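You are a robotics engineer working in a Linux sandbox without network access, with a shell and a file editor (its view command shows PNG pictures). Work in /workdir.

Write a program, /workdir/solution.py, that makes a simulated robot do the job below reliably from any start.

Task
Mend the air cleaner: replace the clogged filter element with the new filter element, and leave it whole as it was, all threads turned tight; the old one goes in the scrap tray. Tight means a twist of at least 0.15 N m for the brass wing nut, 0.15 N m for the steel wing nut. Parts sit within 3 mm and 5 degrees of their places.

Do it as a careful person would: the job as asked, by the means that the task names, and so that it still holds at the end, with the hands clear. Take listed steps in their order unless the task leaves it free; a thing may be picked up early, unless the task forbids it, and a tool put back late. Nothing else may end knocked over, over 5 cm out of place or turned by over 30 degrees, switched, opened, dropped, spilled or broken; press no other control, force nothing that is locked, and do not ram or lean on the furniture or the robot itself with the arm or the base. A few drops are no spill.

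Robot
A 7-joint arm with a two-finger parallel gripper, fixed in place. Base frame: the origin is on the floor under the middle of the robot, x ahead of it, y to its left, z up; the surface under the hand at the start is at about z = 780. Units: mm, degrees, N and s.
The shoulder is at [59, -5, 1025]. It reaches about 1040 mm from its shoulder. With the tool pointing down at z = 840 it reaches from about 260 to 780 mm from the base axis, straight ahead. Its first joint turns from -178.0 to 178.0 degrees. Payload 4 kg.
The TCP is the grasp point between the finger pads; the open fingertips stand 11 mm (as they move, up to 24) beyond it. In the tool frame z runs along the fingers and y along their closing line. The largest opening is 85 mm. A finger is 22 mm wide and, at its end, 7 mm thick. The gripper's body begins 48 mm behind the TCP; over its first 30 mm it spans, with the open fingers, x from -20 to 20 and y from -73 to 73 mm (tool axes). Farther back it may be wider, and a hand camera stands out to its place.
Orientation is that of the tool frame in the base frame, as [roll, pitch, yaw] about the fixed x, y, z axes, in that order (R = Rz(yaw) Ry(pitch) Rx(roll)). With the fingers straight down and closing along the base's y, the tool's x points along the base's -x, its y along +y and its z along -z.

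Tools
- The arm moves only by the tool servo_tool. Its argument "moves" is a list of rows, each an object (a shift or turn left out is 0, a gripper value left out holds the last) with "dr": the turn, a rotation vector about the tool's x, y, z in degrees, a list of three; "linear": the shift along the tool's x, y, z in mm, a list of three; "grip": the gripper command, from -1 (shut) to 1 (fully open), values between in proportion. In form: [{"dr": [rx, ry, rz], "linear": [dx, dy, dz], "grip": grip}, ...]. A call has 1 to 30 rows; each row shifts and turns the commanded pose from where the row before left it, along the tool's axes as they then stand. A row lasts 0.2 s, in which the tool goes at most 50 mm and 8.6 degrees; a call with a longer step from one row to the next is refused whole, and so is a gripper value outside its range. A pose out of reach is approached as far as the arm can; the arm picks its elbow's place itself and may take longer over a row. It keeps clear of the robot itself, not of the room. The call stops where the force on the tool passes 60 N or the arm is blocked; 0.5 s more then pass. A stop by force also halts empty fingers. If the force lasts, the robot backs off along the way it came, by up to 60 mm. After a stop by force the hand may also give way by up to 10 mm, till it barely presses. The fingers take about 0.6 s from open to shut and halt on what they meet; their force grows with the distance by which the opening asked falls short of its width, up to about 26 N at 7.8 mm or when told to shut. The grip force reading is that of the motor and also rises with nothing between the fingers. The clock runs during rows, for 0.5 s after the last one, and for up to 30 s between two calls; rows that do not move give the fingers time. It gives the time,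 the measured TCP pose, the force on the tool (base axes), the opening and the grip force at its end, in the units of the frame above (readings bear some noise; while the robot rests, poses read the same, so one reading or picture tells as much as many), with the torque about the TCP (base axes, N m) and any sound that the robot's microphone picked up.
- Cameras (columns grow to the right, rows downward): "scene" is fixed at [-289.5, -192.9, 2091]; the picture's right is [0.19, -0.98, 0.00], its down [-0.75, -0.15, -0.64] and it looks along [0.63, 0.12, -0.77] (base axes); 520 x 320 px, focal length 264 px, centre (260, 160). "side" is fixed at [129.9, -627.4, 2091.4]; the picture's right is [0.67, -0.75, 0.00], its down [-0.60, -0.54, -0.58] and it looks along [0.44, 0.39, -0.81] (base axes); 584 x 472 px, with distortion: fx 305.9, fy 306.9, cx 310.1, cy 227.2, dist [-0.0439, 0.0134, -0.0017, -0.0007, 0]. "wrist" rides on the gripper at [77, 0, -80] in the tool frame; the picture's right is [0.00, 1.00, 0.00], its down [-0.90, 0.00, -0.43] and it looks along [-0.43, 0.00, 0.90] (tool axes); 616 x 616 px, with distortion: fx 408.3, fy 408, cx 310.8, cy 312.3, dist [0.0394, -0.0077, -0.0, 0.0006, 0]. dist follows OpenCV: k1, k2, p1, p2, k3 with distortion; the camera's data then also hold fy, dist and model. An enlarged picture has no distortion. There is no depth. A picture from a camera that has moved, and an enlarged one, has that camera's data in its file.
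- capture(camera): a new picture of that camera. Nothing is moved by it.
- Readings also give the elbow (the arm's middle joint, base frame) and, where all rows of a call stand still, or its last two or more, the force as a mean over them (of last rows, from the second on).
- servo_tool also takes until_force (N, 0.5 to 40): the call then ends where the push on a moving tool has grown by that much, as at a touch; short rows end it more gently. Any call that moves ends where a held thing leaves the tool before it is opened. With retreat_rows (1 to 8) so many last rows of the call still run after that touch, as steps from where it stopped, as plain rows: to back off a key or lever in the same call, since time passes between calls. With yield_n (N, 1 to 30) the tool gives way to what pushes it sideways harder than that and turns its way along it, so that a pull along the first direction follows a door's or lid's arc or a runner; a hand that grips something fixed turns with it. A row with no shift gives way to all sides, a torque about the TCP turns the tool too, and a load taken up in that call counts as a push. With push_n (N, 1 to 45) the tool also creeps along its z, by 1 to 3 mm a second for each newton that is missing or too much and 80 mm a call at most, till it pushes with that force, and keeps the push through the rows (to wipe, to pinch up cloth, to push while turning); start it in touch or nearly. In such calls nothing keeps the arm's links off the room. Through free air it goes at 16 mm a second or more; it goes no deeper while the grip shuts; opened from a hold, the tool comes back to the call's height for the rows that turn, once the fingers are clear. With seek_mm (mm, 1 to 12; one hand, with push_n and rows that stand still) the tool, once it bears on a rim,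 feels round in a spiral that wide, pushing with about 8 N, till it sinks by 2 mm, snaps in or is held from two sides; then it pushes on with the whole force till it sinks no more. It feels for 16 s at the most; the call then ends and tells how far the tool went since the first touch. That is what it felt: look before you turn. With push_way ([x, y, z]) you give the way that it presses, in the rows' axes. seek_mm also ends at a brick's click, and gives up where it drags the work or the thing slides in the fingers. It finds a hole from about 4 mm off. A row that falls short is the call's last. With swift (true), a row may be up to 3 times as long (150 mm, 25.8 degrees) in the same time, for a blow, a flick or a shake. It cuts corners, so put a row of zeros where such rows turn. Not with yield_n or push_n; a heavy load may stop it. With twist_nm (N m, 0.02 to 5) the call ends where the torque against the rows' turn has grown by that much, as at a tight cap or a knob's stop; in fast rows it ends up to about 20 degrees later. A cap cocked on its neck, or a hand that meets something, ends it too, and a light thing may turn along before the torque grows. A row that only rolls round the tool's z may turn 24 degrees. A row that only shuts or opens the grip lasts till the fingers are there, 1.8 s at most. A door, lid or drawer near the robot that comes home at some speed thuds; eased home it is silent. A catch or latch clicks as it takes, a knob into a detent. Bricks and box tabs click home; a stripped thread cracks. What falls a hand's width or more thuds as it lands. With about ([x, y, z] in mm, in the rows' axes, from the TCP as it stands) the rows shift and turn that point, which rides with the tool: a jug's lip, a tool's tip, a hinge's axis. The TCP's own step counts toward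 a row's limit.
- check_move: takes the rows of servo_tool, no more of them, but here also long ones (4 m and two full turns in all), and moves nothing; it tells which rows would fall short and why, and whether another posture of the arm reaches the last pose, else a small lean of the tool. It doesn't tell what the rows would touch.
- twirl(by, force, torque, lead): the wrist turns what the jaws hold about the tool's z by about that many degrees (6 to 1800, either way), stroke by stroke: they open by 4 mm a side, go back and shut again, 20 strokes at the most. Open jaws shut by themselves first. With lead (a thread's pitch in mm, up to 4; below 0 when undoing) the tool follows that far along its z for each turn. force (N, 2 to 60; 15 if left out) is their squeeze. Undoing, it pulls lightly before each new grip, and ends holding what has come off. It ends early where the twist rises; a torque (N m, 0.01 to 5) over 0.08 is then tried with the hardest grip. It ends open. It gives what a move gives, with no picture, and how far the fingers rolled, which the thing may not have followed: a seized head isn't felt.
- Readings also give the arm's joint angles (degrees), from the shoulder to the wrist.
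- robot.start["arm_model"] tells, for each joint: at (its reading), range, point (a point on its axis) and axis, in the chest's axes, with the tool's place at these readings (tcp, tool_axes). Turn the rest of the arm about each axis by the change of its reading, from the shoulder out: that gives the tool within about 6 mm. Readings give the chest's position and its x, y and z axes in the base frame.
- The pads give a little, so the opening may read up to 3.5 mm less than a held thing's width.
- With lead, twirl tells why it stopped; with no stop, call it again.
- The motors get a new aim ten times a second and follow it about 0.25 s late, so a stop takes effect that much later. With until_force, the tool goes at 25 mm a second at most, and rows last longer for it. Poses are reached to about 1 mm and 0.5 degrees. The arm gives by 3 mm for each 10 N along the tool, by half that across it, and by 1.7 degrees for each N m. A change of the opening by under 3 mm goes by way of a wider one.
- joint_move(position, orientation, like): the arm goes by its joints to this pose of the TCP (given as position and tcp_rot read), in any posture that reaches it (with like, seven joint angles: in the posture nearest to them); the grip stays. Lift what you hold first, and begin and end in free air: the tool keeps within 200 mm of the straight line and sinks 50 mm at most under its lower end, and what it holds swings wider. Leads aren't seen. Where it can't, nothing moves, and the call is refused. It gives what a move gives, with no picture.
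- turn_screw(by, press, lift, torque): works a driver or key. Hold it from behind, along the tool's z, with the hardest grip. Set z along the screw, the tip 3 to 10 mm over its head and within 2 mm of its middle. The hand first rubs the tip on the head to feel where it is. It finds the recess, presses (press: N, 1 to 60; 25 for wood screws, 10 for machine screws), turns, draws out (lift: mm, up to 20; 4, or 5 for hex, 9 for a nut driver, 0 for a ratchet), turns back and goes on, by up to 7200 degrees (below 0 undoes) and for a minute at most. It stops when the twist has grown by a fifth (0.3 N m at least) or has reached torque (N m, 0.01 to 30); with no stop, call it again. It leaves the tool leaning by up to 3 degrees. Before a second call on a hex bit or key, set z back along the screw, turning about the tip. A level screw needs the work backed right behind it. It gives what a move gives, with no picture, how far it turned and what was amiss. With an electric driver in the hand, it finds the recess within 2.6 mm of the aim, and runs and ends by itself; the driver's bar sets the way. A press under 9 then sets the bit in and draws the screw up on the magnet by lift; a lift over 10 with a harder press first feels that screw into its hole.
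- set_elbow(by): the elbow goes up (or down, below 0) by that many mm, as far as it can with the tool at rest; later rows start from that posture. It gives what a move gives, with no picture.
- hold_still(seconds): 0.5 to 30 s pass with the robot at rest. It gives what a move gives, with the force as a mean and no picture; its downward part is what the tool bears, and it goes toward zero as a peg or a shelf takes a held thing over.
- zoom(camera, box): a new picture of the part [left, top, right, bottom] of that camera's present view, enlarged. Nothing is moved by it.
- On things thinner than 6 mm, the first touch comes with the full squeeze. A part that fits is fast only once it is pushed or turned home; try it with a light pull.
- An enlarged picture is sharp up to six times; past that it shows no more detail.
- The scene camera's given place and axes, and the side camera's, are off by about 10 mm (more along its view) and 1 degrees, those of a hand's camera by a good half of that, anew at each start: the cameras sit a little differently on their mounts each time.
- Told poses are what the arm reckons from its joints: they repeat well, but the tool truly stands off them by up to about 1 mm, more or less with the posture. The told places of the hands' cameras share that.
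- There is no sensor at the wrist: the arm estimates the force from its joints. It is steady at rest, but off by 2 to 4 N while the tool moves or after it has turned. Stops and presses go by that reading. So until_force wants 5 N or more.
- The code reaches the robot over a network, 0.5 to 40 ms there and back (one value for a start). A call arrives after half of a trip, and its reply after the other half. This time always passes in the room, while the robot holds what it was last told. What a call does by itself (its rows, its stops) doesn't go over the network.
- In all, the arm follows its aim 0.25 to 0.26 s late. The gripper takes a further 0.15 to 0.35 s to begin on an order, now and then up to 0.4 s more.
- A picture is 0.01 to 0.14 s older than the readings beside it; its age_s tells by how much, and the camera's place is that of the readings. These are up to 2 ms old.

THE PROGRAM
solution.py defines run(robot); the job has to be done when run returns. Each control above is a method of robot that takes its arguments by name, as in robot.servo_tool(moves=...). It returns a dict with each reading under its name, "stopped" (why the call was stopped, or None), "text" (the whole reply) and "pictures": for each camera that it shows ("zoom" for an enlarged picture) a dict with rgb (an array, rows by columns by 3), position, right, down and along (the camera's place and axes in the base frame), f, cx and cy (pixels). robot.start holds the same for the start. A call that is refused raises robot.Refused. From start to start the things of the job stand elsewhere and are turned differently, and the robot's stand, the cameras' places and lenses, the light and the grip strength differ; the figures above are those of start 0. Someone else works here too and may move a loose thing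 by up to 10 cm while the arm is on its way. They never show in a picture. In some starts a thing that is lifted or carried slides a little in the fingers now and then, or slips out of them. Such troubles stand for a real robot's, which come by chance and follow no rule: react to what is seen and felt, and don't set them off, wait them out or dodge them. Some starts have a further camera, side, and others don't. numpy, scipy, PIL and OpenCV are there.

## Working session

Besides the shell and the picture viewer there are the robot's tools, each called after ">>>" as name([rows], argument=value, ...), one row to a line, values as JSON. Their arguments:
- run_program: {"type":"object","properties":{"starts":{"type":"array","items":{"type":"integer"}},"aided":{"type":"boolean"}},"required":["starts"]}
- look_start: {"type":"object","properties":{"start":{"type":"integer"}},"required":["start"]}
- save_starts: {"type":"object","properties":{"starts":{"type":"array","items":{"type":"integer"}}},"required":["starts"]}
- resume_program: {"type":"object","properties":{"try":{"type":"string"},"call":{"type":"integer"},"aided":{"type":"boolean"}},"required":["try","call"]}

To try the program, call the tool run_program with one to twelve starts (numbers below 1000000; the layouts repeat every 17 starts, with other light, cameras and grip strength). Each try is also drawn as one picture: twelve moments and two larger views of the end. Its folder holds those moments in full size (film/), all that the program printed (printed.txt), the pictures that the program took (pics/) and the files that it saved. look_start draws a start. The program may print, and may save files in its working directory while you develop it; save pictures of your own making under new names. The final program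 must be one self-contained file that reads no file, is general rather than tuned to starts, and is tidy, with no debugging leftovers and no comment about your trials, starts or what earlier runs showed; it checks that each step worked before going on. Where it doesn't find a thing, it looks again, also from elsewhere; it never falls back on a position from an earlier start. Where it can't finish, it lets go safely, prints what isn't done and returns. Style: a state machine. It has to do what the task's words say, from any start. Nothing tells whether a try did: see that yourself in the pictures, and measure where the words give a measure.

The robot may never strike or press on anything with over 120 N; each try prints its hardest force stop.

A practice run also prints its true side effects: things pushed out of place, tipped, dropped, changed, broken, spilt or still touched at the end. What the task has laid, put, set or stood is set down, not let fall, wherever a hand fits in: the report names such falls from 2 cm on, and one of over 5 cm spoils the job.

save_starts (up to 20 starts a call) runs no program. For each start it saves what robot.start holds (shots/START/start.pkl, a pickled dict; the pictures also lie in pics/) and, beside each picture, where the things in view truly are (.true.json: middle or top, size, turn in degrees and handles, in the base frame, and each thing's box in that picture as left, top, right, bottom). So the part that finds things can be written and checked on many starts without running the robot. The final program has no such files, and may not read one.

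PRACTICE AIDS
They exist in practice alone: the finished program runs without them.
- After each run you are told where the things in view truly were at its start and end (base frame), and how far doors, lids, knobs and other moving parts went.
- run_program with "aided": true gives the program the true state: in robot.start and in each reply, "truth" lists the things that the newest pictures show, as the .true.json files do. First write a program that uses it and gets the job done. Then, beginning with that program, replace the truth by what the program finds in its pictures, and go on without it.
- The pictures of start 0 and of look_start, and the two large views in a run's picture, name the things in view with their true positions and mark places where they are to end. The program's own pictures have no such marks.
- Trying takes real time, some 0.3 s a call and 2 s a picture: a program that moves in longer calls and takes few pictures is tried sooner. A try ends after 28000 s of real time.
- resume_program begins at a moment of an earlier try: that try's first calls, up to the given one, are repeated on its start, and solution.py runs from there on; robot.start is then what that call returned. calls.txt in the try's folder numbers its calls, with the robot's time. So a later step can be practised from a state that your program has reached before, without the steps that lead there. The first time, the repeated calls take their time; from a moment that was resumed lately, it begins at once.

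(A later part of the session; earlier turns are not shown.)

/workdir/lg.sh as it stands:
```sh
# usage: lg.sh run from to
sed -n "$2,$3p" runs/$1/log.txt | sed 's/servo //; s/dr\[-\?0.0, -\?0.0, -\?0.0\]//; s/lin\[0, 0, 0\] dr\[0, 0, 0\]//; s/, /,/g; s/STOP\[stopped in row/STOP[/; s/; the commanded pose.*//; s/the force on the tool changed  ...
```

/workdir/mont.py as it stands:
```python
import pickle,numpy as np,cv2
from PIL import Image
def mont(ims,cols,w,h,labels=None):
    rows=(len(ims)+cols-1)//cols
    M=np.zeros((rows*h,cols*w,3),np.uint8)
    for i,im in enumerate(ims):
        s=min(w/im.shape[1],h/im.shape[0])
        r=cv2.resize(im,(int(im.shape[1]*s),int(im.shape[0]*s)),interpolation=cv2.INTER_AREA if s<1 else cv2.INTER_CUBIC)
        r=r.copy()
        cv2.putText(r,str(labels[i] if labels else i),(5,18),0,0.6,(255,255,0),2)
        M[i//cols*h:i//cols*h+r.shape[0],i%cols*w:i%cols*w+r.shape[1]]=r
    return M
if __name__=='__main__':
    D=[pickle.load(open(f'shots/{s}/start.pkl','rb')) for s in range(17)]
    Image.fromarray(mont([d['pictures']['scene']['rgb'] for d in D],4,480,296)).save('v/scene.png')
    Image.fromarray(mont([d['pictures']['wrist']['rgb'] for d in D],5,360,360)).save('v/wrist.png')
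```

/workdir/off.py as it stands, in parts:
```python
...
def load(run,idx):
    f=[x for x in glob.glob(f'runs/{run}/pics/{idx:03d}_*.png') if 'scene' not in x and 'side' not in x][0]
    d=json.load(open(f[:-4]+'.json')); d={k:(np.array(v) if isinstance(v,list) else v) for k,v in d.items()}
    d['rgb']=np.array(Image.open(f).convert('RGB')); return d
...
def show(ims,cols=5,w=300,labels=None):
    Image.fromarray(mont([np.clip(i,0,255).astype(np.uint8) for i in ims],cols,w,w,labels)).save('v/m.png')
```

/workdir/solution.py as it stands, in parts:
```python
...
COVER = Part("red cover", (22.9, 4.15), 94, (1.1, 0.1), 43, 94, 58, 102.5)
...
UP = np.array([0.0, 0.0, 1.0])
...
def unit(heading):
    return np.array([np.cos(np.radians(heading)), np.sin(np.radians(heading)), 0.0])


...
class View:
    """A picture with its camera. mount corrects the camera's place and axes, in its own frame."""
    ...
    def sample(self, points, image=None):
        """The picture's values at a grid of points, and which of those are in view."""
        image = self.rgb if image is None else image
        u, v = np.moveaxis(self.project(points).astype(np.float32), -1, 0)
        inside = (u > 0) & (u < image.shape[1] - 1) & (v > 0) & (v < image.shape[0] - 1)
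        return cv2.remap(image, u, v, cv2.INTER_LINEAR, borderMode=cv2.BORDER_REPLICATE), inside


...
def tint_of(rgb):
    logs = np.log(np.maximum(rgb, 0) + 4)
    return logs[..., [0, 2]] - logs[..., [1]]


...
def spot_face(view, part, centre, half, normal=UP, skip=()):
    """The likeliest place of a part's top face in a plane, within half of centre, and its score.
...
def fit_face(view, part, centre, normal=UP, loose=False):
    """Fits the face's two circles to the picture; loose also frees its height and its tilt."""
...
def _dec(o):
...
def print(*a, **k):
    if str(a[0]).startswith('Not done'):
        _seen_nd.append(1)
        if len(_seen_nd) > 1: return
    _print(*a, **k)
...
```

```bash
cd /workdir; grep -n "^==\|^!!" runs/022_start106/log.txt | sed -n 5,12p | cut -c1-100; n=$(grep -n "TAKE_OFF.*red cover" runs/022_start106/log.txt | head -1 | cut -d: -f1); sh lg.sh 022_start106 $n $((n+32)) 150; for s in 100 101 102 103 104 105 107 108 110 111; do echo -n "$s: "; grep -B1 "^    twist\|is_tight" runs/022_start$s/log.txt | grep "^    twist\|is_tight" | tr -s ' ' | tr '\n' ' '; echo; done
```

```text
123:== SET_DOWN 03:13:57 steel wing nut call 85 bench 779.7 stud [ 459.77 -388.9   779.7 ]
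140:== TAKE_OFF 03:14:16 red cover call 96 bench 779.7 stud [ 459.77 -388.9   779.7 ]
151:!! Setback it is not seen between the fingers
152:== TAKE_STOCK 03:14:26 red cover call 104 bench 779.7 stud [ 459.77 -388.9   779.7 ]
155:== LOCATE 03:14:28 red cover call 106 bench 779.7 stud [ 459.77 -388.9   779.7 ]
165:== TAKE_OFF 03:14:34 red cover call 111 bench 779.7 stud [ 459.77 -388.9   779.7 ]
174:!! Setback it is not seen between the fingers
175:== TAKE_STOCK 03:14:41 red cover call 117 bench 779.7 stud [ 459.77 -388.9   779.7 ]
== TAKE_OFF 03:14:16 red cover call 96 bench 779.7 stud [ 459.77 -388.9 779.7 ]
#97 t201 n6 lin[0.0,0.0,-134.1] p[430.8,-239.8,984.4] r[-179.8,-0.2,-32.9] F[-0.9,1.1,-2.1] Mz-0.19 gap36.0 -8,-3 
#98 t203 n6 lin[113.6,100.9,0.1] dr[0.0,0.0,11.4] g[70] p[459.9,-389.6,983.9] r[-180.0,0.1,-43.9] F[0.3,2.5,-0.9] Mz-0.24 gap70.0 -2,-1 
#99 zoom pic24 [151,174,478,501]
 find_part red cover foot[ 460.23 -389.24 837.7 ] tilt0.0 sup0.61 w0
#100 t204 n2 lin[0.5,-0.1,16.5] g[64] p[460.8,-389.3,967.7] r[179.9,0.1,-44.0] F[0.3,1.7,-0.8] Mz0.08 gap64.0 -4,-1 
#101 t206 n6 lin[-0.1,0.1,27.1] {uf10} p[461.0,-389.3,940.4] r[-180.0,0.2,-44.0] F[-1.0,-0.4,1.1] Mz-0.02 gap64.0 -4,-2 
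#102 t207 n1 lin[-0.4,0.3,0.0] p[459.8,-389.4,940.3] r[-180.0,0.1,-44.0] F[-0.8,-0.4,0.5] Mz-0.07 gap64.0 -4,-1 
#103 t208 n1 g[0] p[459.9,-389.4,941.7] r[-180.0,0.0,-44.0] F[-1.1,-0.5,2.5] Mz-0.2 gap46.0 -4,-1 
#104 zoom pic25 [111,204,522,615]
 find_part red cover NONE
!! Setback it is not seen between the fingers
== TAKE_STOCK 03:14:26 red cover call 104 bench 779.7 stud [ 459.77 -388.9 779.7 ]
#105 t210 n1 g[64] p[460.1,-389.6,940.6] r[-180.0,0.0,-44.0] F[-1.2,-0.8,0.0] Mz0.01 gap64.4 -4,-1 
#106 t212 n9 lin[0.0,0.0,-43.5] {uf15} p[460.0,-389.4,983.6] r[180.0,-0.1,-44.0] F[0.5,-0.6,0.2] Mz-0.33 gap64.4 -4,-1 
== LOCATE 03:14:28 red cover call 106 bench 779.7 stud [ 459.77 -388.9 779.7 ]
#107 t213 n1 g[85] p[460.0,-389.4,983.5] r[180.0,-0.1,-44.0] F[0.4,-0.6,0.2] Mz-0.21 gap85.2 -4,-1 
#108 t214 n3 lin[-78.7,-0.0,0.0] p[403.5,-334.4,983.6] r[180.0,-0.3,-44.0] F[1.5,-0.2,-0.3] Mz-0.29 gap85.2 -4,-1 
#109 capture pic26 
 find_part red cover foot[ 459.57 -389.54 837.7 ] tilt0.0 sup0.60 w0
#110 t216 n2 lin[0.3,50.5,-0.0] dr[0.0,0.0,0.1] p[368.5,-370.9,983.3] r[-179.9,-0.1,-43.9] F[1.1,-0.1,0.0] Mz-0.21 gap85.2 -3,5 
#111 zoom pic27 [0,0,516,516]
 find_part red cover foot[ 459.64 -389.37 837.7 ] tilt0.0 sup0.62 w0
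 find_part red cover foot[ 459.69 -389.49 838.13] tilt0.0 sup0.80 w0
 pinpoint red cover foot[ 459.69 -389.49 838.13] tilt0.0 sup0.80 w0
== TAKE_OFF 03:14:34 red cover call 111 bench 779.7 stud [ 459.77 -388.9 779.7 ]
#112 t218 n4 lin[77.8,-50.5,-0.1] dr[0.0,0.0,-0.1] g[70] p[459.5,-388.8,983.0] r[179.9,0.1,-44.0] F[0.3,-0.3,-0.2] Mz-0.22 gap70.4 -2,-1 
#113 zoom pic28 [150,172,480,502]
 find_part red cover foot[ 460.13 -389.6 837.7 ] tilt0.0 sup0.63 w0
#114 t219 n2 lin[0.8,0.2,16.4] g[64] p[459.9,-389.7,967.0] r[-180.0,0.0,-44.0] F[0.8,0.2,0.1] Mz-0.16 gap64.4 -2,-1 
#115 t221 n6 lin[0.0,-0.0,27.0] {uf10} p[460.3,-389.1,940.0] r[-180.0,0.0,-44.0] F[-0.1,-0.3,0.8] Mz0.14 gap64.4 -4,-2 
#116 t223 n1 g[0] p[460.3,-389.6,941.7] r[179.9,0.0,-44.0] F[0.3,-0.2,2.4] Mz0.1 gap46.0 -4,-2 
#117 zoom pic29 [113,205,524,615]
100:  twist 0.82  twist 0.15  is_tight True undone-38  twist 0.76  twist -0.1  is_tight True undone90 
101:  twist 0.94  twist -0.03  is_tight True undone-23  twist 1.22  twist 0.04  is_tight True undone71 
102:  twist 0.29  twist 0.29  is_tight False undone1188  twist 0.35  twist 0.21  is_tight False undone657  twist 0.92  twist 0.19  is_tight True undone-6  twist 0.89  twist -0.08  is_tight True undone90 
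103:  twist 1.13  twist 0.04  is_tight True undone-24  twist 0.86  twist 0.01  is_tight True undone93 
104:  twist 0.7  twist -0.01  is_tight True undone-25  twist 1.27  twist -0.04  is_tight True undone71 
105:  twist 0.62  twist 0.12  is_tight True undone-3  twist 0.84  twist 0.01  is_tight True undone90 
107:  twist 1.0  twist 0.04  is_tight True undone-25  twist 0.93  twist 0.07  is_tight True undone92 
108:  twist 1.01  twist 0.14  is_tight True undone-23  twist 1.05  twist -0.08  is_tight True undone93  twist 0.7  twist 0.09  is_tight True undone-34 
110:  twist 0.96  twist 0.03  is_tight True undone-24  twist 1.26  twist 0.04  is_tight True undone71 
111:  twist 0.92  twist 0.07  is_tight True undone-25  twist 1.3  twist 0.07  is_tight True undone71 
```

```bash
cd /workdir && grep -n "^==\|^!!" runs/022_start109/log.txt | sed -n 5,22p | cut -c1-100; n=$(grep -n "^!!" runs/022_start109/log.txt | sed -n 2p | cut -d: -f1); sh lg.sh 022_start109 $((n-6)) $((n+50)) 160
```

```text
120:== SET_DOWN 03:13:25 steel wing nut call 82 bench 779.9 stud [ 494.95 -353.58  779.9 ]
137:== TAKE_OFF 03:13:43 red cover call 93 bench 779.9 stud [ 494.95 -353.58  779.9 ]
151:!! Setback it has left the hand
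152:== TAKE_STOCK 03:13:58 red cover call 102 bench 779.9 stud [ 494.95 -353.58  779.9 ]
154:== LOCATE 03:13:59 red cover call 103 bench 779.9 stud [ 494.95 -353.58  779.9 ]
209:== FETCH 03:14:35 red cover call 138 bench 779.9 stud [ 385.59 -479.9   779.9 ]
224:== SET_DOWN 03:14:47 red cover call 147 bench 779.9 stud [ 385.59 -479.9   779.9 ]
241:== TAKE_OFF 03:15:05 brass wing nut call 158 bench 779.9 stud [ 385.59 -479.9   779.9 ]
246:!! Setback it is not seen on the stud
247:== TAKE_STOCK 03:15:07 brass wing nut call 161 bench 779.9 stud [ 385.59 -479.9   779.9 ]
249:== LOCATE 03:15:08 brass wing nut call 162 bench 779.9 stud [ 385.59 -479.9   779.9 ]
277:== FETCH 03:15:24 brass wing nut call 178 bench 779.9 stud [ 350.64 -476.37  779.9 ]
303:!! Setback it does not come up
304:== TAKE_STOCK 03:15:41 brass wing nut call 195 bench 779.9 stud [ 350.64 -476.37  779.9 ]
308:== LOCATE 03:15:44 brass wing nut call 198 bench 779.9 stud [ 350.64 -476.37  779.9 ]
330:== FETCH 03:15:58 brass wing nut call 210 bench 779.9 stud [ 350.8  -475.84  779.9 ]
356:!! Setback it does not come up
357:== TAKE_STOCK 03:16:14 brass wing nut call 227 bench 779.9 stud [ 350.8  -475.84  779.9 ]
 find_part red cover foot[ 342.89 -323.59 779.9 ] tilt0.0 sup0.70 w0
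== TAKE_OFF 03:15:05 brass wing nut call 158 bench 779.9 stud [ 385.59 -479.9 779.9 ]
#159 t274 n2 lin[0.0,0.0,-49.7] p[343.4,-322.9,984.0] r[179.9,-0.2,-48.7] F[0.6,0.1,-0.7] Mz-0.23 gap64.0 4,1 
#160 t275 n3 lin[72.5,59.8,0.0] dr[0.0,0.0,7.2] p[343.2,-417.8,983.4] r[179.9,0.1,-55.8] F[0.4,0.4,0.8] Mz0.02 gap64.0 7,3 
#161 zoom pic49 [179,0,407,227]
 find_part brass wing nut NONE
!! Setback it is not seen on the stud
== TAKE_STOCK 03:15:07 brass wing nut call 161 bench 779.9 stud [ 385.59 -479.9 779.9 ]
#162 t276 n1 g[64] p[343.2,-417.3,983.6] r[179.8,-0.1,-55.8] F[0.6,0.9,0.7] Mz-0.11 gap64.0 7,3 
== LOCATE 03:15:08 brass wing nut call 162 bench 779.9 stud [ 385.59 -479.9 779.9 ]
#163 t277 n1 g[85] p[343.2,-417.3,983.6] r[179.8,-0.1,-55.8] F[0.5,0.9,0.3] Mz-0.09 gap84.8 7,3 
#164 t277 n1 lin[-0.1,0.0,-0.1] p[343.2,-417.0,983.5] r[179.8,-0.1,-55.8] F[0.6,0.8,0.3] Mz-0.06 gap84.8 7,3 
#165 zoom pic50 [108,0,477,368]
 find_part brass wing nut NONE
 pinpoint None
#166 t279 n4 lin[59.3,0.1,-107.0] dr[0.0,25.0,0.0] p[366.1,-451.0,1099.7] r[-179.8,-25.2,-55.8] F[0.9,-0.7,0.4] Mz-0.03 gap84.8 8,3 
#167 capture pic51 
 find_part brass wing nut foot[ 495.56 -353.17 899.9 ] tilt0.0 sup0.88 w48
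#168 t283 n6 lin[-89.4,-148.5,94.1] dr[3.6,-25.0,-16.3] p[436.6,-305.0,984.2] r[179.8,-0.1,-38.7] F[0.1,-0.2,0.2] Mz-0.07 gap84.8 -0,0 
#169 zoom pic52 [118,0,477,359]
 find_part brass wing nut foot[ 495.14 -353.06 899.9 ] tilt0.0 sup0.68 w46
#170 t285 n2 lin[-0.4,50.2,0.0] p[404.7,-343.5,983.5] r[-180.0,-0.2,-38.8] F[1.3,0.7,1.2] Mz-0.07 gap84.8 0,6 
#171 zoom pic53 [21,0,273,252]
 find_part brass wing nut foot[ 494.56 -354.34 904.9 ] tilt0.0 sup0.57 w46
 find_part brass wing nut foot[ 495.5 -353.17 901.12] tilt0.0 sup0.68 w46
 pinpoint brass wing nut foot[ 495.5 -353.17 901.12] tilt0.0 sup0.68 w46
#172 t286 n3 lin[7.4,95.1,-0.1] dr[0.0,0.0,16.8] p[343.1,-417.3,984.4] r[-179.7,-0.1,-56.1] F[0.9,1.4,-0.3] Mz-0.06 gap84.8 6,3 
#173 zoom pic54 [146,0,453,306]
 find_part dish of the housing foot[ 376.06 -483.32 779.9 ] tilt0.0 sup0.51 w0
#174 t287 n4 lin[59.2,0.0,-106.8] dr[0.0,25.0,0.0] p[366.2,-451.4,1100.1] r[180.0,-24.9,-55.7] F[0.6,-1.0,0.7] Mz-0.25 gap84.8 6,2 
#175 capture pic55 
 find_part dish of the housing foot[ 356.02 -482.09 779.9 ] tilt0.0 sup0.68 w0
#176 t289 n4 lin[-84.3,23.2,96.0] dr[-0.6,-25.0,2.5] p[315.6,-417.6,984.0] r[180.0,0.0,-58.5] F[0.4,0.5,1.6] Mz-0.01 gap84.8 8,4 
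#177 zoom pic56 [143,0,452,309]
 find_part dish of the housing foot[ 350.64 -476.37 779.9 ] tilt0.0 sup0.52 w0
#178 zoom pic57 [237,88,352,203]
 find_part stud NONE
== FETCH 03:15:24 brass wing nut call 178 bench 779.9 stud [ 350.64 -476.37 779.9 ]
#179 t290 n5 lin[-10.4,-163.3,0.0] dr[0.0,0.0,-19.4] p[436.6,-305.2,983.9] r[179.8,0.0,-38.9] F[0.1,0.8,0.1] Mz-0.05 gap84.8 2,1 
#180 zoom pic58 [114,0,478,363]
 find_part brass wing nut foot[ 495.51 -353.45 901.12] tilt0.0 sup0.78 w46
#181 t294 n13 lin[54.0,43.7,0.0] dr[0.0,0.0,-85.1] g[42] p[495.4,-353.5,983.9] r[179.8,0.2,46.2] F[-0.2,1.7,0.0] Mz-0.06 gap42.4 -18,77 
#182 t296 n4 lin[0.0,0.0,15.3] {uf12} p[495.7,-353.3,968.2] r[179.9,0.2,46.0] F[1.5,-0.5,0.4] Mz-0.06 gap42.4 -18,77 
#183 zoom pic59 [208,241,383,417]
 find_part brass wing nut foot[ 494.76 -354.1 901.12] tilt0.0 sup0.75 w46
#184 t297 n2 lin[-1.0,-0.1,14.9] g[36] p[495.1,-354.1,954.5] r[179.9,0.2,46.0] F[0.0,-1.7,1.6] Mz0.0 gap36.3 -18,77 
#185 t298 n6 lin[-0.0,-0.0,27.1] {uf10} p[494.8,-353.8,926.7] r[179.9,0.2,46.0] F[1.6,1.0,0.1] Mz-0.01 gap36.3 -18,76 
#186 t300 n1 g[0] p[494.7,-353.7,926.9] r[179.9,0.2,46.0] F[0.6,1.1,0.4] Mz0.01 gap18.1 -18,76 
#187 zoom pic60 [191,294,393,495]
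 find_part brass wing nut foot[ 494.56 -354.01 901.12] tilt0.0 sup0.55 w56
 note_grip None [-0.28 0.06 14.49] sup0.55 lean0.0 loose[-2.78 -0.29 17.68][ 0.06 -0.01 -1. ]
#188 t301 n6 lin[0.0,0.0,-25.3] {uf14} p[494.7,-353.7,926.9] r[179.9,0.2,46.0] F[-0.5,0.2,0.2] Mz-0.01 gap18.1 -18,76 STOP[ 4: force
 feel_to True foot[ 494.52 -353.99 901.11]
#189 t302 n1 lin[0.0,0.0,2.0] p[494.7,-353.7,926.9] r[179.9,0.2,46.0] F[-1.0,0.6,3.0] Mz0.03 gap18.1 -18,76 
#190 t303 n6 lin[0.0,0.0,-27.0] {uf14} p[494.7,-353.7,926.9] r[179.9,0.2,46.0] F[-0.2,0.3,-0.6] Mz0.01 gap18.1 -18,76 STOP[ 4: force
 feel_to True foot[ 494.52 -353.99 901.11]
#191 t304 n1 lin[0.0,0.0,2.0] p[494.7,-353.7,926.9] r[179.9,0.2,46.0] F[-0.8,0.9,2.3] Mz0.0 gap18.1 -18,76 
```

```bash
cd /workdir && sh lg.sh 022_start109 137 212 150 | grep -v "^#.* t[0-9]* n[0-9]* lin.*gap8[45]" ; ls runs/022_start109/pics | sed -n 22,40p | tr '\n' ' '; cat off.py m.py
```

```text
== TAKE_OFF 03:13:43 red cover call 93 bench 779.9 stud [ 494.95 -353.58 779.9 ]
#94 t199 n6 lin[0.0,0.0,-132.4] p[464.7,-202.9,983.7] r[179.9,0.1,-26.9] F[-0.8,-0.4,-2.1] Mz-0.01 gap35.9 -6,-3 
#95 t201 n6 lin[104.8,111.7,-0.0] dr[0.0,0.0,12.4] g[70] p[495.8,-353.5,983.5] r[-179.9,0.3,-38.8] F[-0.8,-0.1,-1.0] Mz-0.08 gap69.9 -1,0 
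#96 zoom pic24 [138,159,459,479]
 find_part red cover foot[ 495.63 -354.1 837.9 ] tilt0.0 sup0.65 w0
#97 t202 n2 lin[0.8,0.1,16.4] g[64] p[496.0,-353.9,967.7] r[-179.9,0.2,-39.3] F[-0.9,0.8,-0.5] Mz0.01 gap64.0 -1,-0 
#98 t204 n6 lin[-0.0,0.1,27.0] {uf10} p[496.0,-353.8,940.0] r[-179.9,0.3,-39.3] F[0.1,-1.1,0.1] Mz0.02 gap64.0 -2,-1 
#99 t206 n1 g[0] p[495.9,-354.1,941.9] r[180.0,-0.2,-38.9] F[1.3,-0.5,1.8] Mz0.0 gap45.6 -2,-1 
#100 zoom pic25 [93,183,491,581]
 find_part red cover foot[ 495.74 -353.79 837.9 ] tilt0.0 sup0.62 w0
 note_grip None [-0.37 -0.16 10. ] sup0.62 lean0.0 loose[-0.8 -0.26 10.59][ 0.02 0.01 -1. ]
#101 t206 n1 lin[-0.6,0.3,-1.5] p[495.5,-353.3,941.7] r[180.0,-0.1,-38.9] F[1.0,-1.1,0.8] Mz-0.02 gap45.6 -2,-1 
#102 t211 n23 lin[0.0,0.0,-111.0] {uf14} p[495.2,-353.2,1040.0] r[180.0,-0.2,-38.9] F[0.0,0.6,-0.4] Mz-0.05 gap0.0 -2,-0 STOP[ 22: the held thing left
 feel_to True foot[ 495.01 -352.66 935.99]
!! Setback it has left the hand
== TAKE_STOCK 03:13:58 red cover call 102 bench 779.9 stud [ 494.95 -353.58 779.9 ]
#103 t213 n1 g[64] p[495.1,-353.2,1040.1] r[180.0,-0.3,-38.9] F[-0.2,0.5,-0.5] Mz-0.1 gap64.0 -2,-0 
== LOCATE 03:13:59 red cover call 103 bench 779.9 stud [ 494.95 -353.58 779.9 ]
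#104 t214 n1 g[85] p[495.1,-353.2,1040.1] r[180.0,-0.3,-38.9] F[-0.1,0.4,-0.6] Mz-0.09 gap85.3 -2,-0 
#106 zoom pic26 [79,0,516,437]
 find_part red cover foot[ 496.47 -352.29 799.9 ] tilt0.0 sup0.76 w0
#108 zoom pic27 [0,0,388,388]
 find_part red cover foot[ 504.7 -341.69 809.9 ] tilt0.0 sup0.69 w0
 find_part red cover foot[ 496.06 -352.41 846.34] tilt0.0 sup0.50 w0
 pinpoint red cover foot[ 496.06 -352.41 846.34] tilt0.0 sup0.50 w0
#110 zoom pic28 [149,0,452,303]
 find_part dish of the housing NONE
#112 capture pic29 
 find_part dish of the housing foot[ 383.93 -454.46 779.9 ] tilt0.0 sup0.60 w0
#114 zoom pic30 [145,0,451,306]
 find_part dish of the housing NONE
#116 capture pic31 
 find_part dish of the housing NONE
#118 zoom pic32 [143,0,451,308]
 find_part dish of the housing NONE
#120 capture pic33 
 find_part dish of the housing foot[ 364.76 -434.7 779.9 ] tilt0.0 sup0.31 w0
#122 zoom pic34 [141,0,451,309]
 find_part dish of the housing NONE
#124 capture pic35 
 find_part dish of the housing foot[ 343.55 -464.02 779.9 ] tilt0.0 sup0.67 w0
#126 zoom pic36 [143,0,452,309]
 find_part dish of the housing foot[ 349.26 -471.78 779.9 ] tilt0.0 sup0.46 w0
#128 capture pic37 
 find_part dish of the housing foot[ 349.69 -490.73 779.9 ] tilt0.0 sup0.67 w0
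#130 zoom pic38 [145,0,455,310]
 find_part dish of the housing foot[ 348.3 -481.16 779.9 ] tilt0.0 sup0.53 w0
#132 capture pic39 
 find_part dish of the housing foot[ 385.59 -479.9 779.9 ] tilt0.0 sup0.61 w0
#134 zoom pic40 [145,0,452,307]
 find_part dish of the housing foot[ 376.44 -483.64 779.9 ] tilt0.0 sup0.51 w0
#136 capture pic41 
 find_part dish of the housing NONE
#138 zoom pic42 [144,0,453,308]
 find_part dish of the housing foot[ 376.29 -483.46 779.9 ] tilt0.0 sup0.52 w0
== FETCH 03:14:35 red cover call 138 bench 779.9 stud [ 385.59 -479.9 779.9 ]
#140 capture pic43 
 find_part red cover foot[ 496.08 -352.44 846.34] tilt0.0 sup0.67 w0
022_zoom.png 024_zoom.json 024_zoom.png 027_zoom.json 027_zoom.png 030_zoom.json 030_zoom.png 033_wrist.json 033_wrist.png 036_wrist.json 036_wrist.png 038_wrist.json 038_wrist.png 041_wrist.json 041_wrist.png 043_wrist.json 043_wrist.png 046_zoom.json 046_zoom.png import json,glob,pickle,numpy as np
from PIL import Image
from mont import mont
from final import *
np.set_printoptions(precision=2,suppress=True,linewidth=190)
def load(run,idx):
    f=[x for x in glob.glob(f'runs/{run}/pics/{idx:03d}_*.png') if 'scene' not in x and 'side' not in x][0]
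    d=json.load(open(f[:-4]+'.json')); d={k:(np.array(v) if isinstance(v,list) else v) for k,v in d.items()}
    d['rgb']=np.array(Image.open(f).convert('RGB')); return d
def toolpose(run,pic,start):
    d=pickle.load(open(f'shots/{start}/start.pkl','rb')); w=d['pictures']['wrist']
    R0=Rotation.from_euler('xyz',d['tcp_rot'],degrees=True).as_matrix()
    A=lambda p: np.array([p['right'],p['down'],p['along']]).T
    R=A(pic)@A(w).T@R0
    return pic['position']-R@((w['position']-d['position'])@R0),R
def show(ims,cols=5,w=300,labels=None):
    Image.fromarray(mont([np.clip(i,0,255).astype(np.uint8) for i in ims],cols,w,w,labels)).save('v/m.png')
import sys,numpy as np
from mont import mont
from PIL import Image
cols=int(sys.argv[1]); w=int(sys.argv[2]); fs=sys.argv[3:]
ims=[np.array(Image.open(f).convert('RGB')) for f in fs]
print([i.shape for i in ims])
h=int(w*max(i.shape[0]/i.shape[1] for i in ims)); h=min(h,w)
Image.fromarray(mont(ims,cols,w,h,[f.split('/')[-1][:-4] for f in fs])).save('v/m.png')
```

```bash
cd /workdir && ls runs/022_start106/pics | grep png | sed -n 24,34p | tr '\n' ' '; python m.py 3 400 runs/022_start106/pics/099_zoom.png runs/022_start106/pics/104_zoom.png runs/022_start109/pics/100_zoom.png runs/022_start109/pics/106_zoom.png runs/022_start109/pics/108_zoom.png runs/022_start109/pics/136_wrist.png
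```

```text
112_wrist.png 115_zoom.png 121_zoom.png 124_zoom.png 130_zoom.png 135_wrist.png 137_zoom.png 140_zoom.png 144_zoom.png 149_wrist.png 152_zoom.png Traceback (most recent call last):
  File "/workdir/m.py", line 5, in <module>
    ims=[np.array(Image.open(f).convert('RGB')) for f in fs]
                  ~~~~~~~~~~^^^
    fp = builtins.open(filename, "rb")
FileNotFoundError: [Errno 2] No such file or directory: 'runs/022_start106/pics/099_zoom.png'
```

View /workdir/v/m.png

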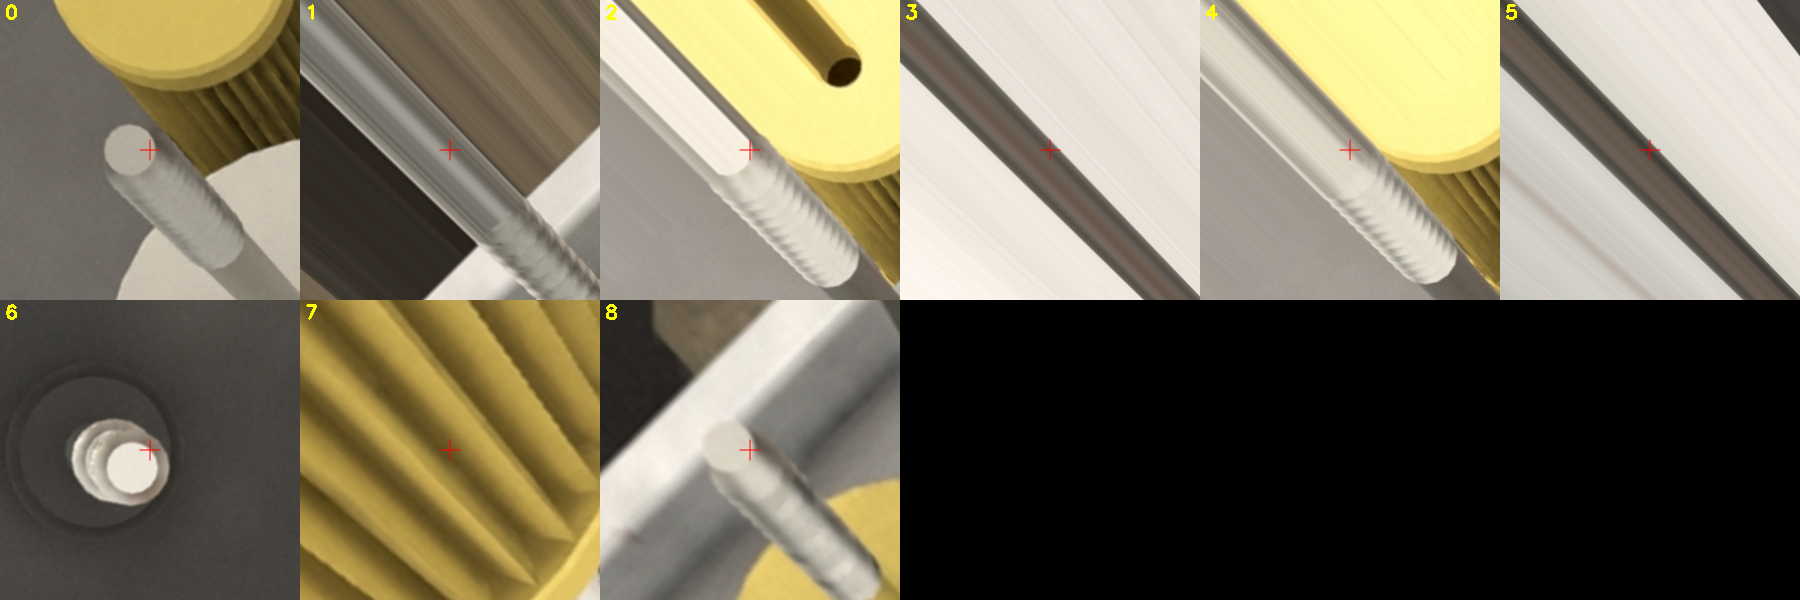

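```bash
cd /workdir && ls runs/022_start106/pics | grep png | head -5 | tr '\n' ' '; cat >> off.py <<'P'
def picfile(run,n):
    fs=sorted((f for f in glob.glob(f'runs/{run}/pics/*.png') if not f.split('/')[-1].startswith('000_')),key=lambda f:int(f.split('/')[-1].split('_')[0]))
    return fs[n-1]
def pic(run,n):
    f=picfile(run,n)
    d=json.load(open(f[:-4]+'.json')); d={k:(np.array(v) if isinstance(v,list) else v) for k,v in d.items()}
    d['rgb']=np.array(Image.open(f).convert('RGB')); return d
P
cat > p.py <<'P'
import sys
from off import *
cols,w=int(sys.argv[1]),int(sys.argv[2]); ims=[];ls=[]
for a in sys.argv[3:]:
    r,ns=a.split(':'); 
    for n in ns.split(','): ims.append(pic(r,int(n))['rgb']); ls.append(r[-3:]+':'+n)
show(ims,cols,w,ls)
P
python p.py 3 400 022_start106:24,25 022_start109:25,26,27,43
```

```text
000_scene.png 000_side.png 000_wrist.png 003_wrist.png 004_zoom.png 
```

View /workdir/v/m.png

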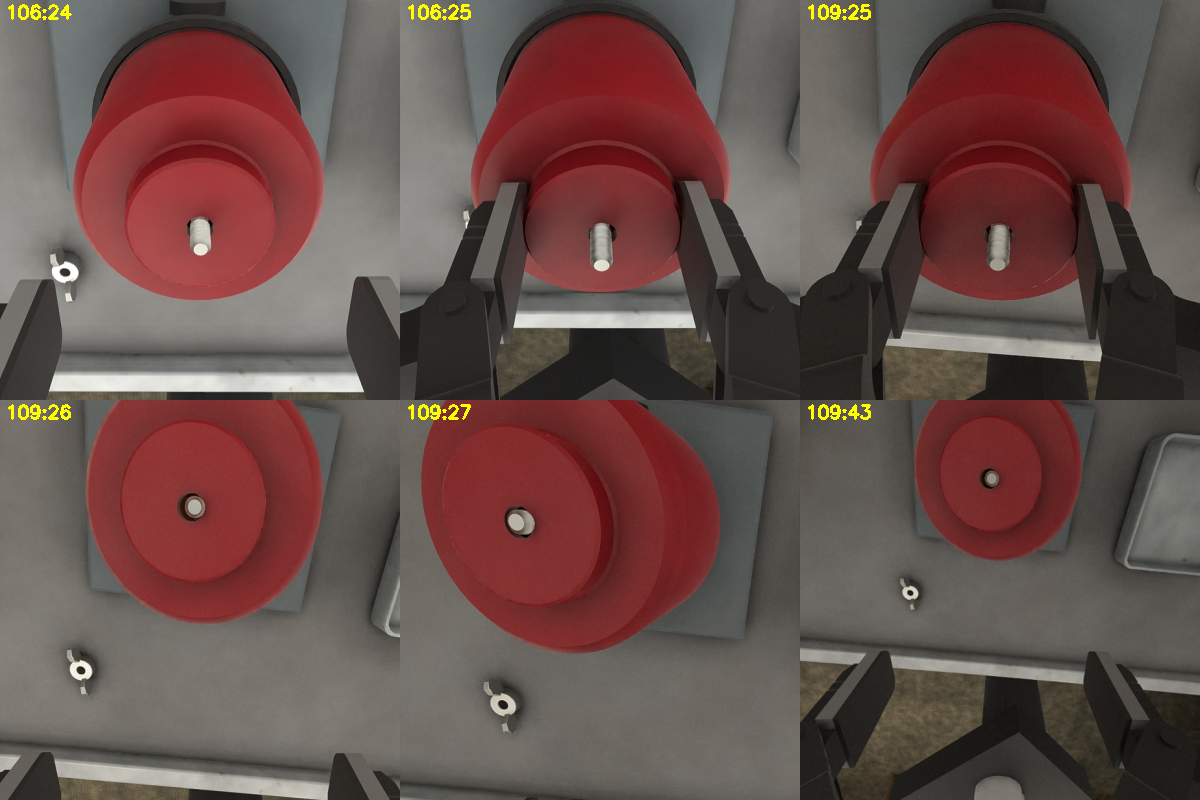

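```bash
cd /workdir && cat > t10.py <<'P'
from off import *
import zlib,re
import importlib.util,os
os.chdir('/tmp'); 
sp=importlib.util.spec_from_file_location('sol','/workdir/solution.py'); S=importlib.util.module_from_spec(sp); import sys; sys.modules['sol']=S; sp.loader.exec_module(S)
os.chdir('/workdir')
def job(run):
    f=sorted(glob.glob(f'runs/{run}/st_*_TAKE_OFF.z'))[0]
    return S._dec(pickle.loads(zlib.decompress(open(f,'rb').read()))[1])
for run,n,foot in (('022_start106',25,[460,-389.3,838]),('022_start106',24,[460,-389.3,838]),('022_start109',25,[495.7,-353.8,838])):
    j=job(run); v=View(pic(run,n),j.arm.mount,j.arm.white); foot=np.array(foot,float)
    c,s=spot_face(v,COVER,foot+94*UP,4); print(run,c,s,fit_face(v,COVER,foot+94*UP))
    g=np.array([[c+r*unit(a) for a in range(0,360,45)] for r in (13,)])
    print(tint_of(v.sample(g)[0])[0].T, j.arm.white)
P
python t10.py
```

```text
022_start106 [ 458.1  -388.61  932.  ] 0.26941598365133496 Sighting(part=Part(name='red cover', rings=(22.9, 4.15), face=94, tint=(1.1, 0.1), radius=43, height=94, seat=58, hold=102.5, pitch=0, thread=0), centre=array([ 458.22, -388.9 ,  932.  ]), normal=array([0., 0., 1.]), support=0.625, wings=0.0)
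[[ 0.62  0.54  0.57 -0.02  0.66  0.66  0.75  0.8 ]
 [ 0.02  0.02  0.01 -0.02  0.02  0.05  0.03  0.03]] [1.03 1.   0.97]
022_start106 [ 458.44 -388.09  932.  ] 0.591745445774864 Sighting(part=Part(name='red cover', rings=(22.9, 4.15), face=94, tint=(1.1, 0.1), radius=43, height=94, seat=58, hold=102.5, pitch=0, thread=0), centre=array([ 458.47, -388.21,  932.  ]), normal=array([0., 0., 1.]), support=0.6166666666666667, wings=0.0)
[[0.85 0.77 0.74 0.77 0.83 0.84 0.88 0.92]
 [0.05 0.05 0.04 0.05 0.06 0.06 0.07 0.05]] [1.03 1.   0.97]
022_start109 [ 497.43 -355.36  932.  ] 0.36715703639561714 Sighting(part=Part(name='red cover', rings=(22.9, 4.15), face=94, tint=(1.1, 0.1), radius=43, height=94, seat=58, hold=102.5, pitch=0, thread=0), centre=array([ 496.51, -354.02,  932.  ]), normal=array([0., 0., 1.]), support=0.5125, wings=0.0)
[[ 0.82  0.72  0.73 -0.02  0.79  0.75  0.86  0.9 ]
 [ 0.04  0.05  0.05 -0.02  0.07  0.06  0.04  0.05]] [1.05 1.01 0.94]
```

```bash
cd /workdir && n=$(grep -n "^== INSPECT" runs/022_start108/log.txt | cut -d: -f1); sh lg.sh 022_start108 $n $((n+62)) 150 | grep -v "^#.* zoom"; for s in 102 104; do n=$(grep -n "^!!" runs/022_start$s/log.txt | head -1| cut -d: -f1); sh lg.sh 022_start$s $((n-5)) $((n+16)) 150 | grep -v "^#.* zoom"; echo; done
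```

```text
== INSPECT 03:26:38 call 520 bench 779.7 stud [ 422.8 -353.52 779.7 ]
== LOCATE 03:26:38 clogged filter element call 520 bench 779.7 stud [ 422.8 -353.52 779.7 ]
#521 t982 n1 g[85] p[423.2,-353.8,1004.9] r[179.7,0.1,-50.8] F[1.3,-0.9,-0.9] Mz-0.04 gap85.1 9,-3 
#522 t984 n6 lin[-52.6,175.7,21.2] dr[0.2,-0.0,15.1] p[246.1,-404.9,984.1] r[179.9,0.0,-66.0] F[1.6,-1.1,0.7] Mz-0.01 gap85.1 16,6 
 find_part clogged filter element foot[ 280.35 -477.77 783.7 ] tilt0.0 sup1.00 w0
#524 t986 n2 lin[1.8,49.6,0.3] p[202.3,-427.0,983.0] r[180.0,0.1,-65.9] F[-0.3,-1.3,0.4] Mz-0.07 gap85.1 17,12 
 find_part clogged filter element foot[ 280.03 -477.89 783.7 ] tilt0.0 sup0.95 w0
 find_part clogged filter element foot[ 280.34 -477.73 782.15] tilt0.0 sup0.87 w0
 pinpoint clogged filter element foot[ 280.34 -477.73 782.15] tilt0.0 sup0.87 w0
#526 t987 n2 lin[0.3,-49.8,-0.1] p[248.0,-406.5,983.9] r[179.7,0.0,-65.9] F[1.8,-1.8,1.0] Mz0.19 gap85.1 16,5 
#527 capture pic95 
 spot_tray (array([ 276.33,-472.01, 779.7 ]),0.6784694790840149)
== LOCATE 03:26:45 steel wing nut call 527 bench 779.7 stud [ 422.8 -353.52 779.7 ]
#528 t988 n1 g[85] p[247.8,-406.6,983.7] r[179.9,0.1,-65.9] F[1.8,-1.8,0.7] Mz0.2 gap85.1 16,6 
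#529 t990 n5 lin[-25.0,-157.6,0.0] dr[0.0,0.0,-20.9] p[368.6,-300.2,983.7] r[179.7,0.0,-45.0] F[0.2,-1.5,-0.6] Mz0.14 gap85.1 8,2 
 find_part steel wing nut foot[ 423.47 -353.15 931.7 ] tilt0.0 sup0.63 w166
#531 t991 n2 lin[-1.4,49.8,0.0] dr[0.0,0.0,-0.1] p[331.3,-334.7,983.7] r[180.0,0.1,-45.1] F[1.0,-0.8,-0.4] Mz0.02 gap85.1 10,10 
 find_part steel wing nut foot[ 422.06 -353.88 931.7 ] tilt0.0 sup0.51 w164
 find_part steel wing nut foot[ 422.7 -352.91 927.97] tilt0.0 sup0.51 w164
 pinpoint steel wing nut foot[ 422.7 -352.91 927.97] tilt0.0 sup0.51 w164
#533 t992 n2 lin[-0.1,-49.5,0.0] dr[0.0,0.0,0.1] p[366.7,-299.2,983.5] r[179.7,0.0,-45.1] F[1.4,-2.2,-2.4] Mz0.07 gap85.1 9,2 
 find_part red cover foot[ 422.54 -353.38 837.7 ] tilt0.0 sup0.68 w0
 find_part stud foot[ 422.76 -353.34 779.7 ] tilt0.0 sup0.85 w0
== FETCH 03:26:52 steel wing nut call 535 bench 779.7 stud [ 422.76 -353.34 779.7 ]
#536 t993 n1 lin[-0.5,-0.3,-0.0] p[366.7,-299.5,983.6] r[179.9,0.0,-45.1] F[1.4,-2.3,-2.4] Mz0.02 gap85.1 9,2 
 find_part steel wing nut foot[ 422.42 -353.33 927.97] tilt0.0 sup0.58 w166
#538 t996 n5 lin[75.8,15.4,-11.8] dr[0.0,0.0,-30.2] g[42] p[421.7,-354.4,994.3] r[-179.9,0.0,-14.6] F[1.0,1.0,-1.2] Mz0.07 gap42.0 2,31 
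 find_part steel wing nut foot[ 421.33 -353.1 927.97] tilt0.0 sup0.42 w164
#540 t997 n2 lin[-1.0,-0.1,14.8] dr[0.0,0.0,2.0] g[36] p[421.0,-354.3,980.2] r[-179.8,-0.2,-16.9] F[-0.3,0.8,-0.2] Mz0.0 gap36.1 3,29 
#541 t998 n6 lin[-0.0,-0.2,27.0] {uf10} p[420.4,-354.5,954.9] r[-179.9,-0.2,-16.9] F[-0.3,-2.2,4.1] Mz0.03 gap36.1 1,28 
#542 t999 n1 lin[0.5,-1.5,1.1] p[420.4,-354.3,954.9] r[180.0,-0.2,-17.0] F[-1.1,-3.1,6.1] Mz0.07 gap36.4 1,28 
#543 t1000 n1 lin[0.3,-0.8,0.0] p[420.5,-354.1,954.9] r[180.0,-0.2,-17.0] F[-2.3,-3.6,6.4] Mz0.09 gap36.4 1,28 
#544 t1002 n1 g[0] p[421.5,-353.4,956.4] r[179.8,-0.1,-16.9] F[-1.1,-1.8,9.4] Mz0.0 gap17.9 1,28 
 find_part steel wing nut foot[ 418.71 -353.04 927.97] tilt0.0 sup0.82 w22
 note_grip None [-2.78 0.43 18.42] sup0.82 lean0.0 loose[-2.1 0.4 17.73][ 0.02 0. -1. ]
#546 t1003 n6 lin[0.0,0.0,-27.9] {uf14} p[421.4,-353.4,956.9] r[179.9,0.2,-16.9] F[-0.1,0.9,0.5] Mz-0.01 gap17.9 2,28 STOP[ 4: force
 feel_to True foot[ 418.5 -353. 928.49]
#547 t1004 n1 lin[0.0,0.0,2.0] p[421.5,-353.4,956.9] r[179.8,0.3,-16.9] F[-2.2,0.7,3.9] Mz0.0 gap17.9 2,28 
#548 t1005 n6 lin[0.0,0.0,-26.5] {uf14} p[421.3,-353.1,957.9] r[179.8,0.2,-16.9] F[-2.6,-0.9,1.9] Mz-0.03 gap17.9 2,28 STOP[ 4: force
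 feel_to True foot[ 418.39 -352.74 929.49]
#549 t1006 n1 lin[0.0,0.0,2.0] p[421.3,-353.1,957.9] r[179.8,0.2,-16.9] F[-3.3,-0.3,5.3] Mz-0.05 gap17.9 2,28 
#550 t1007 n6 lin[0.0,0.0,-25.5] {uf14} p[421.2,-353.1,959.5] r[179.8,0.2,-16.9] F[-3.4,-0.6,0.4] Mz-0.07 gap17.9 2,28 STOP[ 4: force
 feel_to True foot[ 418.29 -352.74 931.09]
#551 t1008 n1 lin[0.0,0.0,2.0] p[421.2,-353.1,959.5] r[179.8,0.2,-16.9] F[-3.9,0.2,3.7] Mz-0.01 gap17.9 2,28 
#552 t1009 n5 lin[0.0,0.0,-23.9] {uf14} p[421.4,-353.3,960.6] r[179.8,0.6,-17.0] F[-3.2,-1.7,-0.1] Mz0.01 gap17.9 2,28 STOP[ 4: force
 feel_to True foot[ 418.3 -352.88 932.21]
#553 t1010 n1 lin[0.0,0.0,2.0] p[421.2,-353.3,960.6] r[-180.0,0.3,-17.0] F[-3.3,-0.4,3.3] Mz0.0 gap17.9 2,28 
!! Setback it does not come up
== TAKE_STOCK 03:27:21 steel wing nut call 553 bench 779.7 stud [ 422.76 -353.34 779.7 ]
#554 t1011 n6 lin[0.0,0.0,-29.5] {uf15} p[422.8,-353.5,966.9] r[-180.0,0.0,-16.3] F[-1.4,-0.9,6.7] Mz0.3 gap4.5 2,29 STOP[ 4: force
#555 t1013 n1 g[36] p[423.3,-353.1,967.1] r[179.9,0.0,-16.3] F[0.4,0.1,-0.5] Mz-0.06 gap36.1 2,29 
#556 t1014 n4 lin[0.0,0.0,-16.8] {uf15} p[422.7,-352.4,978.4] r[179.9,0.0,-16.8] F[0.9,-0.4,-2.3] Mz0.0 gap36.1 2,28 
== LOCATE 03:27:26 steel wing nut call 556 bench 779.7 stud [ 422.76 -353.34 779.7 ]
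#557 t1015 n1 g[85] p[422.8,-352.3,977.7] r[179.9,0.0,-16.8] F[0.8,-0.8,-2.2] Mz0.0 gap85.1 2,28 
#167 t378 n10 lin[-19.3,-192.6,0.2] dr[0.0,0.0,71.3] p[305.5,-152.3,988.9] r[180.0,0.0,-31.3] F[1.1,-1.4,1.8] Mz-0.19 gap17.6 1,1 
#168 capture pic33 
 still_bare True
#169 t379 n3 lin[76.0,-1.4,0.1] p[370.9,-191.2,989.1] r[180.0,0.1,-31.3] F[-0.7,0.0,4.0] Mz-0.14 gap0.0 1,1 heard: thud
#170 t380 n25 lin[-0.0,-0.0,120.2] {uf12} p[370.9,-191.0,988.4] r[180.0,-0.1,-31.3] F[0.5,-0.5,-0.8] Mz0.1 gap0.0 1,1 STOP[ 2: the held thing left the
!! Setback a move was stopped in row 2: the held thing left the tool
== TAKE_STOCK 03:16:27 brass wing nut call 170 bench 779.6 stud [ 353.3 -353.14 779.6 ]
#171 t381 n1 g[36] p[370.8,-191.0,988.3] r[180.0,0.0,-31.3] F[0.7,-0.2,-0.9] Mz0.14 gap36.1 1,1 
== LOCATE 03:16:28 brass wing nut call 171 bench 779.6 stud [ 353.3 -353.14 779.6 ]
#172 t383 n1 g[85] p[370.8,-191.0,988.3] r[180.0,0.0,-31.3] F[0.6,0.2,-0.8] Mz0.1 gap85.1 1,1 
#173 t384 n3 lin[-76.6,1.0,4.7] dr[-0.0,-0.1,0.3] p[305.2,-152.3,983.9] r[180.0,-0.3,-31.3] F[2.1,-0.4,-2.4] Mz0.0 gap85.1 1,1 
 find_part brass wing nut foot[ 346.46 -175.76 769.6 ] tilt0.0 sup0.54 w164
#175 t385 n2 lin[-28.8,49.8,0.0] p[254.2,-179.8,983.3] r[-179.8,-0.2,-31.3] F[2.2,-1.3,-0.5] Mz-0.09 gap85.1 7,12 
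 find_part brass wing nut foot[ 347.48 -175.73 774.6 ] tilt0.0 sup0.69 w164
 find_part brass wing nut foot[ 347.28 -176.54 778.08] tilt0.0 sup0.65 w164
 pinpoint brass wing nut foot[ 347.28 -176.54 778.08] tilt0.0 sup0.65 w164
== TAKE_OFF 03:16:31 retaining plate call 176 bench 779.6 stud [ 353.3 -353.14 779.6 ]
#177 t388 n7 lin[185.9,71.3,-0.0] dr[0.0,0.0,18.8] g[81] p[353.4,-353.6,983.2] r[179.9,0.4,-50.1] F[0.0,0.0,-3.0] Mz-0.09 gap81.2 13,6 
#178 t389 n6 lin[-0.1,-0.0,28.4] {uf12} p[353.5,-353.9,955.2] r[179.8,0.2,-50.0] F[1.5,-0.9,0.9] Mz-0.03 gap81.2 13,6 

 check_held True [ 0.27 0.16 16.36] sup0.77 lean0.0 loose[-1.89 0.06 19.38][ 0.02 0. -1. ]
#89 t191 n10 lin[0.0,0.1,48.0] {uf10} p[500.4,-145.1,821.9] r[179.9,-0.2,-18.2] F[0.3,0.0,5.2] Mz0.01 gap0.0 -6,-5 
#90 t192 n12 lin[0.0,0.0,22.0] {uf6} p[500.2,-145.1,821.9] r[-180.0,-0.3,-18.1] F[-0.8,-0.5,0.4] Mz-0.02 gap0.0 -6,-4 STOP[ 3: force
 feel_to True foot[ 500.57 -145.38 795.55]
!! Setback it has left the hand
== TAKE_STOCK 03:13:43 steel wing nut call 90 bench 779.8 stud [ 565.51 -283.3 779.8 ]
#91 t194 n1 g[36] p[499.5,-144.1,821.8] r[-180.0,-0.3,-18.1] F[-0.2,-0.5,-0.5] Mz-0.1 gap36.0 -6,-5 
#92 t200 n30 lin[0.0,0.0,-147.2] {uf15} p[499.2,-144.4,968.7] r[-180.0,-0.3,-18.1] F[-0.3,0.5,-1.9] Mz-0.2 gap36.0 -7,-3 
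#93 t201 n3 lin[0.0,0.0,-14.7] {uf15} p[499.1,-144.5,983.9] r[-180.0,-0.3,-18.1] F[0.6,0.5,0.1] Mz-0.06 gap36.0 -7,-2 
== LOCATE 03:13:49 steel wing nut call 93 bench 779.8 stud [ 565.51 -283.3 779.8 ]
#94 t202 n1 g[85] p[499.3,-144.7,983.2] r[-179.8,0.0,-18.1] F[0.0,0.6,1.1] Mz0.04 gap85.1 -7,-2 
#95 t204 n3 lin[-76.5,-0.7,0.0] p[426.7,-119.8,983.2] r[-179.8,-0.2,-18.1] F[1.1,-0.5,2.4] Mz0.14 gap85.1 -7,-2 
 find_part steel wing nut foot[ 499.93 -143.71 769.8 ] tilt0.0 sup0.69 w152
#97 t205 n2 lin[-0.5,49.0,-0.1] dr[0.0,0.0,-0.2] p[410.8,-166.4,983.1] r[-179.7,0.0,-18.1] F[0.5,0.5,2.2] Mz0.01 gap85.1 -5,6 
 find_part steel wing nut foot[ 499.73 -142.84 774.8 ] tilt0.0 sup0.80 w152
 find_part steel wing nut foot[ 499.4 -143.8 779.61] tilt0.0 sup0.80 w152
 pinpoint steel wing nut foot[ 499.4 -143.8 779.61] tilt0.0 sup0.80 w152
== TAKE_OFF 03:13:54 red cover call 98 bench 779.8 stud [ 565.51 -283.3 779.8 ]
#99 t208 n7 lin[187.4,47.8,-0.1] dr[0.0,0.0,11.2] g[70] p[565.9,-283.1,982.7] r[-179.9,0.1,-29.3] F[0.0,0.5,1.3] Mz0.14 gap70.4 0,0 
```

```bash
cd /workdir && cat runs/022_start1*/log.txt runs/021_start*/log.txt | grep "find_part stud" | sed 's/.*sup//; s/ w0//; s/.*NONE/NONE/' | cut -c1-3 | sort | uniq -c | tr '\n' ' '; echo; grep -h -A4 "^== FIT.*cover" runs/022_start101/log.txt | head -0; for s in 100 101 102 103 104 105 107 108 110 111; do echo -n "$s: "; awk '/^== FIT/{f=1;p=$4} /^== (FETCH|START|TAKE)/{f=0} f&&/feel_to/{gsub(/[\]\[]/," ");printf "%s:%.1f ",p,$6} f&&/push_n/{printf "SEEK "}' runs/022_start$s/log.txt; echo; done
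```

```text
      6 0.7      67 0.8      29 0.9      11 1.0       7 NON 
100: new:838.2 foam:838.1 retaining:892.9 brass:910.4 red:838.3 steel:938.0 
101: new:836.9 foam:837.0 retaining:891.8 brass:909.6 red:843.7 SEEK red:842.6 SEEK red:843.6 red:842.5 SEEK red:836.8 steel:937.1 
102: new:837.7 foam:837.6 retaining:892.6 brass:908.7 red:837.7 steel:937.5 
103: new:837.6 foam:837.6 retaining:892.5 brass:910.4 red:837.8 steel:937.9 
104: new:837.8 foam:837.7 retaining:892.7 brass:910.0 red:844.5 SEEK red:837.7 steel:937.7 
105: new:838.0 foam:838.0 retaining:892.9 brass:910.2 red:844.6 SEEK red:837.9 steel:937.8 
107: new:837.5 foam:837.4 retaining:892.4 brass:910.0 red:844.8 SEEK red:837.8 steel:937.6 
108: new:837.7 foam:837.5 retaining:892.5 brass:909.7 red:843.5 SEEK red:837.8 steel:937.6 
110: new:837.7 foam:837.6 retaining:892.3 brass:910.0 red:837.8 steel:938.0 
111: new:837.9 foam:838.3 retaining:892.6 brass:909.9 red:838.0 steel:938.0 
```

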